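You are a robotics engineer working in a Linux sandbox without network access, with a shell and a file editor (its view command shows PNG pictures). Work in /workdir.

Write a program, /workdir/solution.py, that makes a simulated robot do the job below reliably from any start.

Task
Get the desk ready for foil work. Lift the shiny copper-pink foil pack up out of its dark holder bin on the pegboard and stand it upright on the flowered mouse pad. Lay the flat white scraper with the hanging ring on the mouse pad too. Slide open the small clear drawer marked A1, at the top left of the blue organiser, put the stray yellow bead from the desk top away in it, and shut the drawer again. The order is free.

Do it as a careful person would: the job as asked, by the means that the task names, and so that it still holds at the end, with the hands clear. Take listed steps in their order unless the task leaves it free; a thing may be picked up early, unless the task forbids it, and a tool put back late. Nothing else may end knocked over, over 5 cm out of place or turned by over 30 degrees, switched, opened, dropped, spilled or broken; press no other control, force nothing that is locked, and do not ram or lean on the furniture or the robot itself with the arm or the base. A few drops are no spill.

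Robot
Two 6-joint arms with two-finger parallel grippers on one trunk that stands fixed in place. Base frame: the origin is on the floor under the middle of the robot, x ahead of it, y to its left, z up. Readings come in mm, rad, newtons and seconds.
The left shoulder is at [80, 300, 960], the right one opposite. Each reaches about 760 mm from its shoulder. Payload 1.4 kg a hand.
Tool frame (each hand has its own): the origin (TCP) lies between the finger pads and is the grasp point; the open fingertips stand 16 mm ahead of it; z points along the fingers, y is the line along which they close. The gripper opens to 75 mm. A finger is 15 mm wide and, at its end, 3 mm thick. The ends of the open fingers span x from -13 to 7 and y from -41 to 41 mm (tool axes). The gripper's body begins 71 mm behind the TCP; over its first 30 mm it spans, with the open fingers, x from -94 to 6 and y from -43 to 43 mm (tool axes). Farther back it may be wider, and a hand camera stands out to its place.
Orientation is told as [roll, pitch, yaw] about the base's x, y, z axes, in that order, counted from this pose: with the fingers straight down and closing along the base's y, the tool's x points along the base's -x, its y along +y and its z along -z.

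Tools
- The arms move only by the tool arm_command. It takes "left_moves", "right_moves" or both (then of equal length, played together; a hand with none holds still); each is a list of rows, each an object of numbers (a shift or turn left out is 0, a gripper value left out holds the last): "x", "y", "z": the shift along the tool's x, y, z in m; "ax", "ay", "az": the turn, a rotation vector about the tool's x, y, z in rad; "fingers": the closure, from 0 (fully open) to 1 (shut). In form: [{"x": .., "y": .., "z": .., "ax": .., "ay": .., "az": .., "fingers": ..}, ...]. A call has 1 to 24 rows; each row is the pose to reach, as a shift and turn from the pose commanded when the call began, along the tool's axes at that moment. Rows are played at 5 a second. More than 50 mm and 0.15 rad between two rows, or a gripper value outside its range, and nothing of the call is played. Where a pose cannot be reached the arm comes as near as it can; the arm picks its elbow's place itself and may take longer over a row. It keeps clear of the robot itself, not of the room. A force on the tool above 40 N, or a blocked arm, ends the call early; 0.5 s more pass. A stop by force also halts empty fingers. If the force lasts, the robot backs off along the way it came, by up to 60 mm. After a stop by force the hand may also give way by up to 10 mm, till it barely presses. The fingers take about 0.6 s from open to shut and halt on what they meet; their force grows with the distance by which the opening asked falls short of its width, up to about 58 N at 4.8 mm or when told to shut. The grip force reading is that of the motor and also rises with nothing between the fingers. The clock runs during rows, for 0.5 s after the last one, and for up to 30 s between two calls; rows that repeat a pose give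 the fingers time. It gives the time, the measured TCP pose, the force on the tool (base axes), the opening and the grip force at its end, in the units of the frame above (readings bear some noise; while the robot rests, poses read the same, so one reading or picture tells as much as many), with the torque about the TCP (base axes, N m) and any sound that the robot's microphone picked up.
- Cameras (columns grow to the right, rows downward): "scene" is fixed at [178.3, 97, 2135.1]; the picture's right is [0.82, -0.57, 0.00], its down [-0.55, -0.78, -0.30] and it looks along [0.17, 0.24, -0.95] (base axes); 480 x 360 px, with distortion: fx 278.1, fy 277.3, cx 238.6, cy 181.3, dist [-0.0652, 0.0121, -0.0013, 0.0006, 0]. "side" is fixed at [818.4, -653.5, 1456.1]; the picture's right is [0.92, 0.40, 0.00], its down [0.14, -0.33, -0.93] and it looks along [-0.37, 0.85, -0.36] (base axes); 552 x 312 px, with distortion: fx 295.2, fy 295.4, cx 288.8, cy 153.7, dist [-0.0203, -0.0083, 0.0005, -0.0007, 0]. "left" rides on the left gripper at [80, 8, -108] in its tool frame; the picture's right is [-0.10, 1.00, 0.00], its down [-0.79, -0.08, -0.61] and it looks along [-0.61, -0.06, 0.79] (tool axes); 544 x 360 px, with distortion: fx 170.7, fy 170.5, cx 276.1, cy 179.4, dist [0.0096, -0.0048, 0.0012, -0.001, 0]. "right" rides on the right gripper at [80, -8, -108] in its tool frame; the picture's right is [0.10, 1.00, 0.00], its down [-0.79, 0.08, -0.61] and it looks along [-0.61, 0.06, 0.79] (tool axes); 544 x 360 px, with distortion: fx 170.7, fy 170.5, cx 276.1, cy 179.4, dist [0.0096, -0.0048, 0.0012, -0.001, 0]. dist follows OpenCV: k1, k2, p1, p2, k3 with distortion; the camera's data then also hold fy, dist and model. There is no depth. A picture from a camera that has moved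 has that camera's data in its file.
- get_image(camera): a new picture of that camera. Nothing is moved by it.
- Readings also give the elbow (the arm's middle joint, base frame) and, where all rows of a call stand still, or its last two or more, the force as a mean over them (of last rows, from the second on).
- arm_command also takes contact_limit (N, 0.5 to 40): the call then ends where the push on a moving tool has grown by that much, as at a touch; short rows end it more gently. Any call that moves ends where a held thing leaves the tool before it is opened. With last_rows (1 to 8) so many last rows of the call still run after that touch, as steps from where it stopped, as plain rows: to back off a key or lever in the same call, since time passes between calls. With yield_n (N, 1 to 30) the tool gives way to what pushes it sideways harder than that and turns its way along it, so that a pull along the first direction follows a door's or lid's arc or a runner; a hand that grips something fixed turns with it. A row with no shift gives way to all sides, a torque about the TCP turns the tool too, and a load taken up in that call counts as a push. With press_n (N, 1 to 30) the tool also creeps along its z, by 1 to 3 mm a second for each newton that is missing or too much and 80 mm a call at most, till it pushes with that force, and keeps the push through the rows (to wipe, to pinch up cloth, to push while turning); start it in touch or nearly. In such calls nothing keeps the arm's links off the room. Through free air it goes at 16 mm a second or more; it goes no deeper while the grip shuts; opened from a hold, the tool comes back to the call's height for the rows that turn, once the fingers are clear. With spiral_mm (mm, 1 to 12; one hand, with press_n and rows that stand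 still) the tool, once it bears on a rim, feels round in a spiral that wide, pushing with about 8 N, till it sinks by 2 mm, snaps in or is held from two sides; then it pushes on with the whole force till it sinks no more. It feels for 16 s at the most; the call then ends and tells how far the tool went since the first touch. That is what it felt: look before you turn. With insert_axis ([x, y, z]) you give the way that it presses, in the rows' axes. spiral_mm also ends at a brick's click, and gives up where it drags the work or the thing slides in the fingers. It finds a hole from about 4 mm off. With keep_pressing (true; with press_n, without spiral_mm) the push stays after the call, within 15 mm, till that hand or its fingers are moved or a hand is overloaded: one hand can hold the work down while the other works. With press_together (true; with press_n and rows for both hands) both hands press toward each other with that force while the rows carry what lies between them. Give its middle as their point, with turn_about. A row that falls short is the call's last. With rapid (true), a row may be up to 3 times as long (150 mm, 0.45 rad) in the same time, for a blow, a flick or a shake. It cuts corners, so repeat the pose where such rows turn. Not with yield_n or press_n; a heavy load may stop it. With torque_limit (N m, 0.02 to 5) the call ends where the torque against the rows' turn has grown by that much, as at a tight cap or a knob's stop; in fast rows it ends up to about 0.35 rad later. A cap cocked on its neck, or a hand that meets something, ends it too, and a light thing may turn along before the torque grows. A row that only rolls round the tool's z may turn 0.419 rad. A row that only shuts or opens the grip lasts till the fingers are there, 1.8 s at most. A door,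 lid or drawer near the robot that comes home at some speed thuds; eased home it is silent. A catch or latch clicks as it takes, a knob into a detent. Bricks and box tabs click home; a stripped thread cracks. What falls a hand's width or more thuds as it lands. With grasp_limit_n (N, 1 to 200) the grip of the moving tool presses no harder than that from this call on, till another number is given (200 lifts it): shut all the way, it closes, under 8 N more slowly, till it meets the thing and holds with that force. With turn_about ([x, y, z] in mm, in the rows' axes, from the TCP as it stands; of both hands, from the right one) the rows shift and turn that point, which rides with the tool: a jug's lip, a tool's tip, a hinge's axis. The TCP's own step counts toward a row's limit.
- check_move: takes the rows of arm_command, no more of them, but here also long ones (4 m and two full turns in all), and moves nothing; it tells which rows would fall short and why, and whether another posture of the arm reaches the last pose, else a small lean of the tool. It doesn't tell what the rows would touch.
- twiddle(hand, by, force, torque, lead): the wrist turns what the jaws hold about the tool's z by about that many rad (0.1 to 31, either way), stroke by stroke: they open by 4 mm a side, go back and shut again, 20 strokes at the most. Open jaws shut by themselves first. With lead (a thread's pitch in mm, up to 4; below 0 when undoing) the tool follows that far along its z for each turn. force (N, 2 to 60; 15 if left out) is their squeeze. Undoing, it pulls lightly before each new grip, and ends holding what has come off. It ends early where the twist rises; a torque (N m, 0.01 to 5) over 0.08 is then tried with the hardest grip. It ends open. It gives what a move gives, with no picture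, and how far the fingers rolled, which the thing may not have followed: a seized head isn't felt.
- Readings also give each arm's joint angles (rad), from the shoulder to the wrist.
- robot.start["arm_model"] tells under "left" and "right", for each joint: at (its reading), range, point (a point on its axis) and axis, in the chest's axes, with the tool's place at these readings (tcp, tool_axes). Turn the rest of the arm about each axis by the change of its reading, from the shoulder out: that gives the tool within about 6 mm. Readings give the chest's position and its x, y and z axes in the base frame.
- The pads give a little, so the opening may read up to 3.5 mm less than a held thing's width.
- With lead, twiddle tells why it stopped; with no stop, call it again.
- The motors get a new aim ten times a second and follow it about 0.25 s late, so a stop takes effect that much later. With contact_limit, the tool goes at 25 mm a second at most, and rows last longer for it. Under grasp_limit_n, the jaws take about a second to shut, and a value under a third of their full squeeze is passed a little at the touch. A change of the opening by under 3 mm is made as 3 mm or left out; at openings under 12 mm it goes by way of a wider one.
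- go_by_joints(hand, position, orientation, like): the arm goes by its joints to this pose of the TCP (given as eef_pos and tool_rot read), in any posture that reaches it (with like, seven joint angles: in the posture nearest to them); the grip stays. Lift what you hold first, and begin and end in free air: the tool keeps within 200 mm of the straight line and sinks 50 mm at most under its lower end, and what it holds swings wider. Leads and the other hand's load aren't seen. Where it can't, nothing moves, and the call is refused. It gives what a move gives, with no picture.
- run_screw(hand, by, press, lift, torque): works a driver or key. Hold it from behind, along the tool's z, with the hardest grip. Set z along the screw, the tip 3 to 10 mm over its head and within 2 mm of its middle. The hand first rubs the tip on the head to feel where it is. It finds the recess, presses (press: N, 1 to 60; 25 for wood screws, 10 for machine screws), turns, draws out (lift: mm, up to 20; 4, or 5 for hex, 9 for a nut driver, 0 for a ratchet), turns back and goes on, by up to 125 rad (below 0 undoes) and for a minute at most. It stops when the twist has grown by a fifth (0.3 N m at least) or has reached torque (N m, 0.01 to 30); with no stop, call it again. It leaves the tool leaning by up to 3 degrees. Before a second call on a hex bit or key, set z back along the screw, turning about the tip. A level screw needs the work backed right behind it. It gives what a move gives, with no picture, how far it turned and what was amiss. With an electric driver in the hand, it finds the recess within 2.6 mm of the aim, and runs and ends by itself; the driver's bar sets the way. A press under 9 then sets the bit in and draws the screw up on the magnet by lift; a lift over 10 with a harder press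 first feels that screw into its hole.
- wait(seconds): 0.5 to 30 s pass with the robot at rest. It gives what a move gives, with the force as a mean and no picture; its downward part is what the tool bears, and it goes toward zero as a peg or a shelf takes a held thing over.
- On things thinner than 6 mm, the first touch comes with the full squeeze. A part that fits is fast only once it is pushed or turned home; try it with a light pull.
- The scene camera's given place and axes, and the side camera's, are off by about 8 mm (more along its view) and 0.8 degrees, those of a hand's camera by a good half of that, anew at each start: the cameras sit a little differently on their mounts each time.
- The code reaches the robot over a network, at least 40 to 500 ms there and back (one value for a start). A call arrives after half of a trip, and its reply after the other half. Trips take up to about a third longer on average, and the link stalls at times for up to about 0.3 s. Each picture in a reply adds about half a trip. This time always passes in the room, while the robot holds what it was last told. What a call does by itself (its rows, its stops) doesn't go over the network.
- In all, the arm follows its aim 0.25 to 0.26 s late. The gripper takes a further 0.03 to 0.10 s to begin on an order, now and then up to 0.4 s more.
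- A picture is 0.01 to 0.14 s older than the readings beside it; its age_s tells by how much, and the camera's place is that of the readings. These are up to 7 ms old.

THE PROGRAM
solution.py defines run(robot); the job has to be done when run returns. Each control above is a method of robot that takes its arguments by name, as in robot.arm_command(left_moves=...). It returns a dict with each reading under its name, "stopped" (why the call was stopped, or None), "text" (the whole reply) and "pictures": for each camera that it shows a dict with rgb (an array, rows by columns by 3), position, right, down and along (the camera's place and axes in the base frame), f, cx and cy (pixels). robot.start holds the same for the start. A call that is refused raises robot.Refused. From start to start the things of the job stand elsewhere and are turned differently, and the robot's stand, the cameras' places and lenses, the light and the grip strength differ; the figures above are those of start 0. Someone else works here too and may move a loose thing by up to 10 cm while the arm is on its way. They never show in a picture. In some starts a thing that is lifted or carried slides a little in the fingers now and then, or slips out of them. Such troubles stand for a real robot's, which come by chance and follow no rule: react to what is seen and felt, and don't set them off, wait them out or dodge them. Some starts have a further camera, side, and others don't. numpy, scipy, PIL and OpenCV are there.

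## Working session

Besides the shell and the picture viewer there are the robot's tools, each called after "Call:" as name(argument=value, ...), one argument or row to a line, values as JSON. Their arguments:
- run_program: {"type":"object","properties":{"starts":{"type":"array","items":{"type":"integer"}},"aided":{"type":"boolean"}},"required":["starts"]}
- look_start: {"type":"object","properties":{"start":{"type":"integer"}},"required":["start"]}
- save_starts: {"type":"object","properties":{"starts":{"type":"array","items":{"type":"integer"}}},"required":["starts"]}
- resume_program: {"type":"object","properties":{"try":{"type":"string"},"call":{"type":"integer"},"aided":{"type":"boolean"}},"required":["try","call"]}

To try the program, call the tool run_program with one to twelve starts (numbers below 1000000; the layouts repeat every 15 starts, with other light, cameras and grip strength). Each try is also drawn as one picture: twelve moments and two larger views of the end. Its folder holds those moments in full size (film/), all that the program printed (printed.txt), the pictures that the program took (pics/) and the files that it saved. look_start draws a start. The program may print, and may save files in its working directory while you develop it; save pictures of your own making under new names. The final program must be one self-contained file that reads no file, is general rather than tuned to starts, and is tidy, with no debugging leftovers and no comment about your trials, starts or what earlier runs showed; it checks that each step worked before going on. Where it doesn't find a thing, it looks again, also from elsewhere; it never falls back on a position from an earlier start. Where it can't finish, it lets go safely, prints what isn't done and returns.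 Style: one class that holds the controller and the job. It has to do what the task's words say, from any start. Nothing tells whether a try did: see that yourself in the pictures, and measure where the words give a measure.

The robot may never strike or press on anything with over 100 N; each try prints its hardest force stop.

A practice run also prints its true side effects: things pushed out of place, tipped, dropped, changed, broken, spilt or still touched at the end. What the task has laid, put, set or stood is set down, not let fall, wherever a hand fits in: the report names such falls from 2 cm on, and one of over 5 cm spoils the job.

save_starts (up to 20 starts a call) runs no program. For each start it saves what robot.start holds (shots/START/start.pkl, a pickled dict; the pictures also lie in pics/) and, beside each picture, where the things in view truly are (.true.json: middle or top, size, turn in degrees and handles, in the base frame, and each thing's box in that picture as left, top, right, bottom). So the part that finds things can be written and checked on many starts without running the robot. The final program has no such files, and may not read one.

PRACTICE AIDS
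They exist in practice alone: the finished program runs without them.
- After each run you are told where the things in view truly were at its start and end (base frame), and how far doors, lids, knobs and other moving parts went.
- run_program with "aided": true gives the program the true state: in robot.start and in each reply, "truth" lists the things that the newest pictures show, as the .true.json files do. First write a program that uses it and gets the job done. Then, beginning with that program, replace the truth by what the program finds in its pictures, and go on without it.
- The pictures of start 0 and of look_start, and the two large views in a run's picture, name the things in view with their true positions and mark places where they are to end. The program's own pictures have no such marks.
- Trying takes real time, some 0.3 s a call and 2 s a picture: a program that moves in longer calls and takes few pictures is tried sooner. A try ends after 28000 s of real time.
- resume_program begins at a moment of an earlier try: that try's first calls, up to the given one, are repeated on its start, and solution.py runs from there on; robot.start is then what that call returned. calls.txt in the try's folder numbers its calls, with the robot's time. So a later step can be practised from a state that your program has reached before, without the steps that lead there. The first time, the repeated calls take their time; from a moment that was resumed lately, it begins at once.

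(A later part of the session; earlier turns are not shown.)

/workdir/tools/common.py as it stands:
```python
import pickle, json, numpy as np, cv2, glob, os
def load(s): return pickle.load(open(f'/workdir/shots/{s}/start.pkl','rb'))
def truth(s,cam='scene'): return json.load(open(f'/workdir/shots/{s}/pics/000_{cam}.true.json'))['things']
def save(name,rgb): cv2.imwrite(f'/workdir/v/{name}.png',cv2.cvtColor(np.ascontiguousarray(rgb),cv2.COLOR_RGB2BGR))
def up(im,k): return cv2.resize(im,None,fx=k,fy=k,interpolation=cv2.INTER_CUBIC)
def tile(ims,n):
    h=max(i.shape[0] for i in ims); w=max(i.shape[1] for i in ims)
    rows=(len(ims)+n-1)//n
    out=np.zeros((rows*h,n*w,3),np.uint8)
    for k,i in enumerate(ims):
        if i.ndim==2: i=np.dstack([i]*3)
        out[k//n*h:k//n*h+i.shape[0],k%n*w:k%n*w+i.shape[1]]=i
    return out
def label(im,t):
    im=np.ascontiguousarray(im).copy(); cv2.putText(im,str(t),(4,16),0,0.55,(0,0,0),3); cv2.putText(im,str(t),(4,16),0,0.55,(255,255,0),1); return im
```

```bash
cd /workdir; cut -c1-200 runs/005_start0/trace.txt | grep -v LOOK | sed -n '9,200p'
```

```text
#17 t24  at [302.9 232.6 969.9] [-14.  20.] lag [ 1.4 -2.9 -3.3] F [0.6, -1.5, -0.9] w 75.0 0.1   
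#19 t27 face_drawer:990<open_drawer:995 at [522.3 215.5 912.5] [28. 65.] lag [-1.9  4.5  1.2] F [-3.7, 2.2, 0.9] w 44.1 0.1   
#21 t29 open_drawer:997 at [550.6 225.5 913.8] [29. 65.] lag [-3.1  0.   2.6] F [-4.2, 1.5, 1.0] w 44.1 0.1   
#22 t30 open_drawer:998 settle True 1 err [-0.6  0.2 -1.7] lead [ 3.  -0.2 -0.4] F [-4.5, 0.4, -0.2] w 44.1
#24 t32 open_drawer:1000 at [565.  235.3 912.9] [29. 65.] lag [-2.5 -0.9  1.4] F [-3.8, 1.1, 1.3] w 44.1 0.0   
#25 t32 open_drawer:1001 settle True 1 err [-0.9  0.1  0.7] lead [ 2.6  0.4 -1.8] F [-2.5, -0.6, 0.0] w 44.1
#26 t34 open_drawer:1002 at [568.5 236.2 911.7] [28. 65.] lag [-2.4 -1.4  1.4] F [-3.2, -0.4, 0.1] w 20.9 57.8 {'grasp_limit_n': 200}  
#28 t38 open_drawer:1008 at [495.7 192.9 911.7] [28. 65.] lag [ 6.2 -0.1 -0.3] F [5.2, -0.4, 0.8] w 20.9 57.5   
#29 t39 open_drawer:1009 settle True 1 err [ 1.1 -2.2  0.1] lead [-6.   2.3  0.1] F [7.3, -3.6, 0.3] w 20.9
#31 t41 open_drawer:1012 at [490.7 191.  911.8] [28. 65.] lag [ 6.2 -2.2 -0.5] F [0.7, 0.4, -0.4] w 43.9 0.0 {'grasp_limit_n': 200}  
#32 t43 open_drawer:1013 at [456.9 172.5 910.1] [29. 65.] lag [ 2.8 -1.8 -1.3] F [3.4, -1.8, -1.6] w 43.9 0.1   
#34 t46 search:885<locate:899 at [268.2 149.8 909. ] [-35.  25.] lag [ 0.2  1.7 -2.6] F [1.5, -0.3, -1.2] w 43.9 0.0   
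#36 t48 pick:941<put_bead_in_drawer:1036 at [268.4 149.7 909.2] [-35.  25.] lag [ 0.4  1.3 -1.9] F [1.0, -0.8, -1.2] w 74.9 0.0 {'grasp_limit_n': 200}  
#37 t50 pick:944<put_bead_in_drawer:1036 at [338.3  95.5 803.4] [-36.  15.] lag [-0.6  1.2  3.2] F [-2.9, 2.9, 0.9] w 74.9 0.0   
#39 t51 pick:955<put_bead_in_drawer:1036 at [341.4  93.1 781.5] [-36.  16.] lag [ 2.5 -2.1  5.3] F [0.4, -0.5, 2.0] w 46.9 0.1   
#40 t52 pick:956<put_bead_in_drawer:1036 settle True 1 err [ 0.2 -0.3  0.6] lead [-1.7  1.6 -3.9] F [0.1, -0.3, 1.8] w 46.9
#41 t55 pick:957<put_bead_in_drawer:1036 at [340.5  93.6 751.6] [-36.  15.] lag [ 2.4 -2.3 -0.1] F [1.4, -1.0, 0.2] w 46.9 0.0 {'contact_limit': 6} STOP stopped in row 12 (left hand): the force on the
#45 t57 pick:965<put_bead_in_drawer:1036 settle True 3 err [-0.7  0.  -0.6] lead [-4.5  5.4  1.6] F [2.4, -1.5, -1.8] w 46.9
#46 t60 pick:967<put_bead_in_drawer:1036 at [336.   97.6 751.6] [-36.  15.] lag [ 2.8 -3.6 -2. ] F [2.6, -2.6, -0.3] w 19.8 22.7 {'grasp_limit_n': 25}  
#47 t62 pick:970<put_bead_in_drawer:1036 at [333.6  99.2 790.7] [-36.  14.] lag [-2.3  1.6 -6. ] F [0.1, 0.9, -2.9] w 19.8 22.8   
#49 t66 put_bead_in_drawer:1044 at [531.5 211.9 992.4] [28. 39.] lag [ 1.5 -3.8 -6.7] F [4.6, -1.9, 1.6] w 19.8 23.6   
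#51 t67 put_bead_in_drawer:1046 at [553.2 226.6 968.2] [29. 41.] lag [ 0.2 -1.3  6.8] F [-0.7, 0.0, 1.9] w 19.8 23.1   
#52 t68 put_bead_in_drawer:1047 settle True 1 err [ 0.1 -0.9  0.3] lead [-0.2  2.  -5.7] F [2.6, -1.7, 1.7] w 19.8
#54 t71 put_bead_in_drawer:1049 at [554.1 226.9 934.4] [29. 41.] lag [ 1.1 -1.   8.1] F [0.1, -0.1, 1.7] w 19.8 23.0   
#56 t72 put_bead_in_drawer:1050 settle True 2 err [ 0.5 -0.5  0.5] lead [-0.6  1.5 -8. ] F [-0.3, -2.0, 1.4] w 19.8
#58 t74 put_bead_in_drawer:1052 at [552.4 227.6 918.1] [29. 40.] lag [-0.3 -1.3  4. ] F [-4.5, 1.1, -0.3] w 28.7 0.0 {'grasp_limit_n': 200}  
#59 t77 put_bead_in_drawer:1053 at [543.5 224.5 981.1] [29. 39.] lag [ -0.5   1.3 -10.6] F [-0.2, 0.1, -1.1] w 28.7 0.2   
#61 t80 face_drawer:990<shut_drawer:1017 at [449.1 169.6 914.4] [29. 65.] lag [ 2.8 -0.1  0.5] F [4.7, -2.8, 0.9] w 43.7 0.1   
#63 t82 shut_drawer:1018 at [473.3 182.7 911.5] [29. 65.] lag [-2.5 -0.1  0.5] F [-2.6, 1.6, 1.1] w 37.6 0.0   
#64 t83 shut_drawer:1019 settle True 1 err [-1.   0.2 -1.2] lead [ 3.  -0.1  0.8] F [0.5, -1.8, 0.0] w 37.6
#65 t86 shut_drawer:1020 at [547.  222.9 907.2] [29. 64.] lag [-7.8 -3.1 -3.8] F [-6.3, -0.1, 0.5] w 37.6 0.0   
#67 t88 shut_drawer:1021 settle True 2 err [ 0.5 -1.6  1.7] lead [ 4.6  5.4 -0.8] F [-4.1, -0.2, 1.0] w 37.6
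#68 t90 shut_drawer:1022 at [575.8 235.2 909.5] [28. 65.] lag [-5.3 -5.2 -1.5] F [-6.5, 0.3, 1.2] w 37.6 0.1   
#69 t93 shut_drawer:1024 at [526.4 208.7 907.3] [29. 65.] lag [ 2.3 -0.5 -3.6] F [4.1, -0.9, -2.0] w 37.6 0.0   
#71 t96 search:885<locate:899 at [400.   32.7 907.4] [-38.  26.] lag [2.5 0.9 1.5] F [-3.0, 3.3, -1.1] w 37.6 0.0   
#73 t99 search:885<locate:899 at [333.  236.1 906.3] [-13.  25.] lag [ 0.1  0.  -0.8] F [2.1, -1.9, 1.6] w 37.6 0.1   
#75 t101 pick:941<lay_scraper:1084 at [332.8 236.1 906.1] [-13.  25.] lag [-0.   0.  -0.9] F [1.2, -0.6, -0.1] w 74.7 0.0 {'grasp_limit_n': 200}  
#76 t104 pick:944<lay_scraper:1084 at [415.8 212.1 802.7] [45. 25.] lag [-0.1 -0.3  1.1] F [-2.6, 3.2, 0.4] w 74.7 0.0   
#78 t105 pick:955<lay_scraper:1084 at [417.2 211.1 781.8] [45. 25.] lag [ 2.4 -0.3  4.1] F [0.3, 0.6, 1.3] w 42.8 0.1   
#79 t106 pick:956<lay_scraper:1084 settle True 1 err [0.3 0.4 0.8] lead [-1.8 -0.2 -3.3] F [0.5, 1.0, 1.9] w 42.8
#80 t109 pick:957<lay_scraper:1084 at [414.  211.4 751.4] [45. 25.] lag [-0.  -0.2 -0.2] F [0.3, 0.5, 0.4] w 42.8 0.1 {'contact_limit': 6} STOP stopped in row 14 (left hand): the force on the tool cha
#84 t112 pick:965<lay_scraper:1084 settle True 3 err [ 0.7 -0.5 -0.8] lead [2.2 1.4 2.7] F [-3.1, -0.4, 1.8] w 42.8
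#85 t115 pick:967<lay_scraper:1084 at [417.  212.9 751.7] [45. 25.] lag [-2.2 -1.3 -2.6] F [-2.4, 0.6, 1.0] w 19.2 22.0 {'grasp_limit_n': 25}  
#86 t116 pick:970<lay_scraper:1084 at [411.7 213.5 787.6] [44. 25.] lag [-5.2  0.6 -9.3] F [1.3, -0.1, -2.1] w 19.2 22.0   
#88 t120 search:885<locate:899 at [393.9  32.1 906.4] [-38.  25.] lag [-0.1  1.2 -0.9] F [-3.7, 3.1, -2.2] w 19.2 21.8   
#90 t122 lay_scraper:1090 at [402.6 -56.7 799.1] [-62.  25.] lag [ 0.5  2.  -0.5] F [-3.9, 4.4, 0.5] w 19.0 21.8   
#92 t124 lay_scraper:1092 at [405.  -59.6 778.4] [-62.  25.] lag [ 2.8 -0.8  3.9] F [-0.1, 1.6, 2.0] w 19.0 22.1   
#93 t125 lay_scraper:1093 settle True 1 err [ 1.  -0.4  0.9] lead [-3.3  1.1 -4.1] F [0.6, 0.0, 1.4] w 19.0
#94 t126 lay_scraper:1094 at [402.7 -57.7 762.1] [-62.  25.] lag [ 2.3  0.5 -0.1] F [0.2, 0.0, -1.0] w 19.0 22.5 {'contact_limit': 6} STOP stopped in row 6 (left hand): the force on the tool changed b
#95 t128 lay_scraper:1094 at [405.1 -58.8 756.3] [-62.  25.] lag [ 4.3 -0.4  0.1] F [-3.8, 4.5, 1.2] w 19.0 22.3 {'contact_limit': 8} STOP stopped in row 7 (left hand): the force on the tool changed b
#96 t130 lay_scraper:1094 at [403.9 -58.8 756.4] [-62.  25.] lag [ 3.1 -0.4  1.1] F [-0.3, 0.6, 0.1] w 19.0 21.8 {'contact_limit': 11} STOP stopped in row 6 (left hand): the force on the tool changed 
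#97 t132 lay_scraper:1095 at [405.  -59.4 755.7] [-62.  26.] lag [ 4.2 -1.   0.6] F [2.4, -2.0, -0.3] w 45.0 0.0 {'grasp_limit_n': 200}  
#98 t134 lay_scraper:1097 at [405.5 -58.1 796.5] [-62.  25.] lag [ 0.6  1.2 -9.4] F [-2.8, 2.1, -1.0] w 45.0 0.0   
#100 t136 take_pack:1120<stand_pack:1171 at [405.8 -58.1 796.8] [-61.  25.] lag [ 0.9  1.2 -9.1] F [0.2, 0.4, -1.4] w 75.0 0.0 {'grasp_limit_n': 200}  
#101 t141 search:885<take_pack:1121 at [ 227.1  419.6 1203.4] [40. 85.] lag [-4.9 -0.9 -5.7] F [-1.2, 2.3, -2.0] w 75.0 0.0   
#103 t144 take_pack:1125<stand_pack:1171 at [ 285.   562.9 1299.3] [45. 85.] lag [-5.5  0.5 -2.4] F [0.9, -1.7, -4.1] w 75.0 0.1   
#105 t146 take_pack:1125<stand_pack:1171 at [ 307.   586.7 1286.2] [45. 84.] lag [-8.1  1.3 -7.3] F [-2.2, -1.1, -3.6] w 75.0 0.0   
#107 t147 take_pack:1125<stand_pack:1171 at [ 339.1  615.4 1288.4] [46. 84.] lag [-9.4  0.6 -5.2] F [-3.0, -1.9, -4.2] w 75.0 0.1   
#109 t149 take_pack:1136<stand_pack:1171 at [ 344.9  619.5 1294.1] [45. 73.] lag [-7.9 -0.6  0.2] F [-4.6, -4.2, -10.4] w 75.0 0.0   
#111 t151 take_pack:1137<stand_pack:1171 settle True 2 err [ 0.1 -0.7  0.3] lead [ 7.8  0.1 -0.7] F [-2.3, -1.9, -4.8] w 75.0
#113 t153 take_pack:1139<stand_pack:1171 at [ 369.   642.3 1294.7] [45. 73.] lag [-8.2 -1.5  0.6] F [-1.7, -2.9, -5.4] w 75.0 0.1   
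#118 t157 take_pack:1140<stand_pack:1171 settle True 5 err [ 0.5 -0.7  0.4] lead [ 9.3 -1.  -2. ] F [1.1, 1.4, 3.3] w 75.0
#120 t160 take_pack:1143<stand_pack:1171 at [ 383.6  648.5 1292.3] [44. 72.] lag [-7.5  2.4 -0.3] F [-0.4, 0.9, 0.0] w 58.7 8.7 {'grasp_limit_n': 12}  
#122 t162 take_pack:1148<stand_pack:1171 at [ 370.4  642.8 1292.8] [44. 76.] lag [-4.6  1.2 -3.7] F [2.2, 2.8, 4.6] w 58.7 9.2   
#124 t164 take_pack:1148<stand_pack:1171 at [ 366.4  639.1 1303.6] [44. 77.] lag [ -3.5   2.9 -10.9] F [0.0, -0.9, -3.7] w 58.7 8.9   
#126 t166 take_pack:1148<stand_pack:1171 at [ 359.5  633.7 1323. ] [44. 80.] lag [ -3.3   4.8 -13.1] F [0.6, -1.8, -5.0] w 58.7 9.3   
#128 t168 take_pack:1148<stand_pack:1171 at [ 348.3  622.1 1348.6] [44. 86.] lag [-4.9  3.1 -7.9] F [2.6, 1.2, 4.7] w 58.7 9.8   
#130 t170 take_pack:1148<stand_pack:1171 at [ 327.5  601.5 1356.7] [44. 87.] lag [-4.3  3.3 -3.5] F [2.1, 0.2, 2.1] w 58.7 8.5   
#132 t173 take_pack:1148<stand_pack:1171 at [ 297.3  570.7 1355.1] [45. 80.] lag [-5.   1.2 -4.5] F [1.6, -0.2, -1.1] w 58.7 8.4   
#134 t176 stand_pack:1175 at [ 344.5  378.3 1196.4] [15. 71.] lag [-5.2  0.7 -2.7] F [0.6, 1.1, 2.2] w 58.7 8.7   
#136 t180 stand_pack:1177 at [496.4 -29.3 910.3] [-36.  71.] lag [-0.4  4.1 -0.5] F [-3.9, 2.6, 0.2] w 58.7 9.2   
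#138 t182 stand_pack:1179 at [500.5 -33.9 876.1] [-36.  72.] lag [ 3.6 -0.4  5.5] F [0.3, 0.3, 2.9] w 58.7 9.0   
#139 t183 stand_pack:1180 settle True 1 err [0.6 0.1 2.2] lead [-3.4  0.2 -6.6] F [1.2, 0.2, 1.9] w 58.7
#141 t186 stand_pack:1182 at [497.3 -33.4 847.8] [-37.  72.] lag [ 2.1 -0.1  0.3] F [-1.7, 1.0, 0.6] w 58.7 9.1 {'contact_limit': 6} STOP stopped in row 9 (left hand): the force on the tool changed by
#143 t188 stand_pack:1184 at [497.6 -33.1 847.8] [-37.  72.] lag [2.4 0.2 0.3] F [-2.0, 1.6, 0.1] w 74.7 0.1 {'grasp_limit_n': 200}  
#145 t191 stand_pack:1187 at [429.9  18.1 896.6] [-37.  73.] lag [ 3.5 -3.  -1.5] F [2.2, -2.9, -2.2] w 74.7 0.0   
#147 t194  at [399.2  30.1 906.3] [-38.  26.] lag [ 2.3  1.2 -0.4] F [-3.9, 3.5, -1.7] w 74.7 0.1   
```

View /workdir/runs/005_start0/film.png

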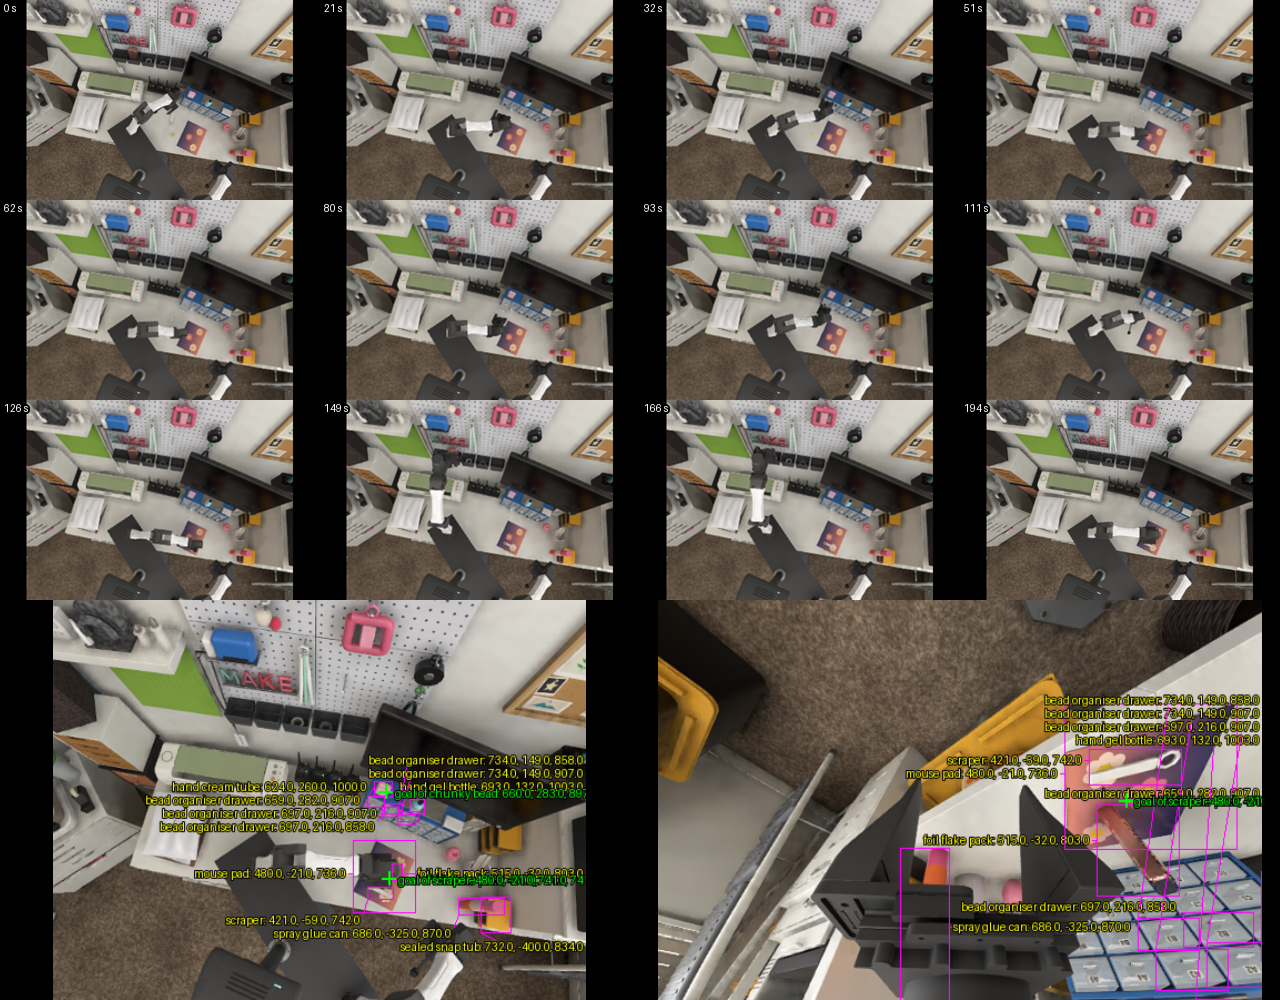

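```bash
cd /workdir; cat > tools/sheet.py <<'E'
"usage: sheet.py RUN idx,idx,... [x0,y0,x1,y1] [scale] [cols]"
from common import *
import sys
L=pickle.load(open(glob.glob(f'/workdir/runs/{sys.argv[1]}*/log.pkl')[0],'rb'))
if len(sys.argv)<3:
    print(' | '.join(f"{k} {l['tag'].split('<')[0]}" for k,l in enumerate(L))); sys.exit()
idx=[int(i) for i in sys.argv[2].split(',')]
x0,y0,x1,y1=[int(i) for i in sys.argv[3].split(',')] if len(sys.argv)>3 else (0,0,544,360)
k=float(sys.argv[4]) if len(sys.argv)>4 else 1
save('a',tile([label(up(L[i]['rgb'][y0:y1,x0:x1][::-1,::-1],k),f"{i} {L[i]['tag'].split('<')[0]}") for i in idx],int(sys.argv[5]) if len(sys.argv)>5 else 4))
E
cd tools; python sheet.py 005; python sheet.py 005 9,10,11,12,13,17,18,19,20,21,22,23 150,40,400,270 1.6 4
```

```text
0 take_view:847 | 1 take_view:847 | 2 take_view:847 | 3 take_view:847 | 4 take_view:847 | 5 take_view:847 | 6 take_view:847 | 7 take_view:847 | 8  | 9 face_drawer:991 | 10 open_drawer:999 | 11 open_drawer:1003 | 12 open_drawer:1011 | 13 open_drawer:1014 | 14 search:886 | 15 pick:945 | 16 pick:960 | 17 put_bead_in_drawer:1037 | 18 put_bead_in_drawer:1045 | 19 put_bead_in_drawer:1048 | 20 put_bead_in_drawer:1051 | 21 put_bead_in_drawer:1054 | 22 face_drawer:991 | 23 shut_drawer:1025 | 24 search:886 | 25 search:886 | 26 pick:945 | 27 pick:960 | 28 lay_scraper:1085 | 29 search:886 | 30 lay_scraper:1091 | 31 lay_scraper:1098 | 32 search:886 | 33 take_pack:1126 | 34 take_pack:1126 | 35 take_pack:1126 | 36 take_pack:1138 | 37 take_pack:1141 | 38 take_pack:1144 | 39 take_pack:1149 | 40 take_pack:1149 | 41 take_pack:1149 | 42 take_pack:1149 | 43 take_pack:1149 | 44 take_pack:1149 | 45 stand_pack:1176 | 46 stand_pack:1178 | 47 stand_pack:1181 | 48 stand_pack:1183 | 49 stand_pack:1185 | 50 stand_pack:1189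 | 51 
```

View /workdir/v/a.png

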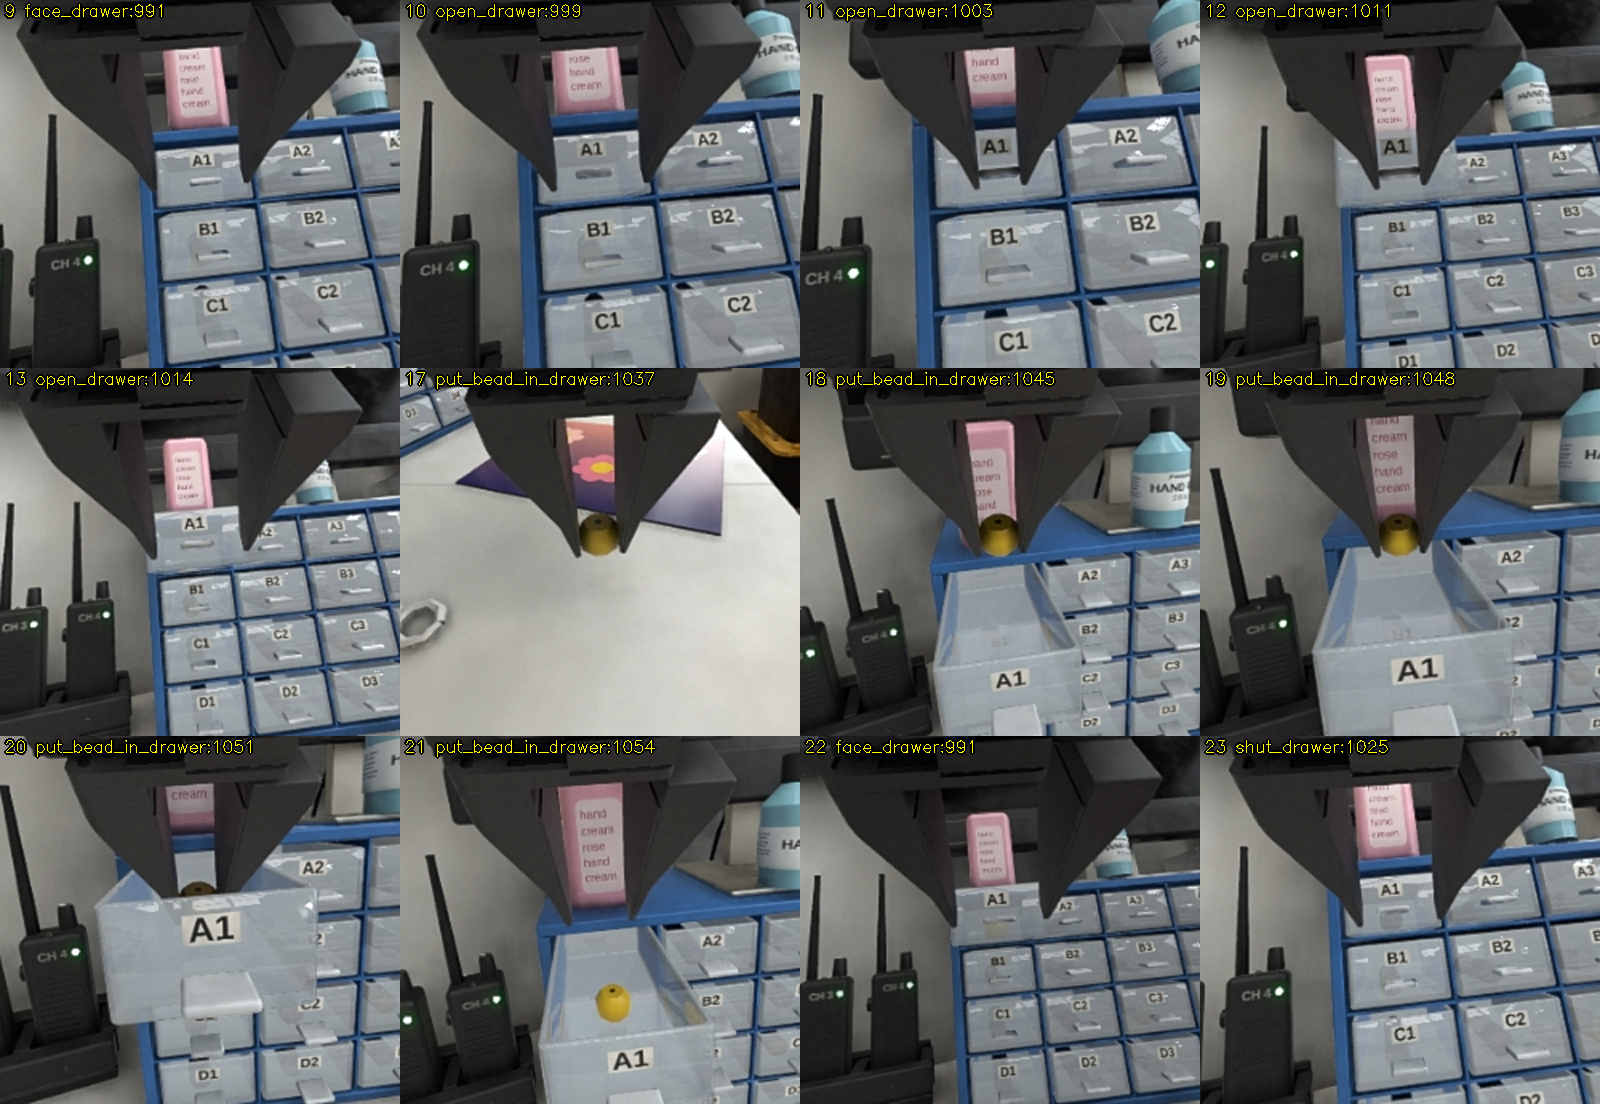

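```bash
cd /workdir/tools; python sheet.py 005 26,27,28,29,31,32,35,37,38,40,42,44,45,46,47,48,49,50,51,8 90,0,460,300 1.05 5
```

```text
(no output)
```

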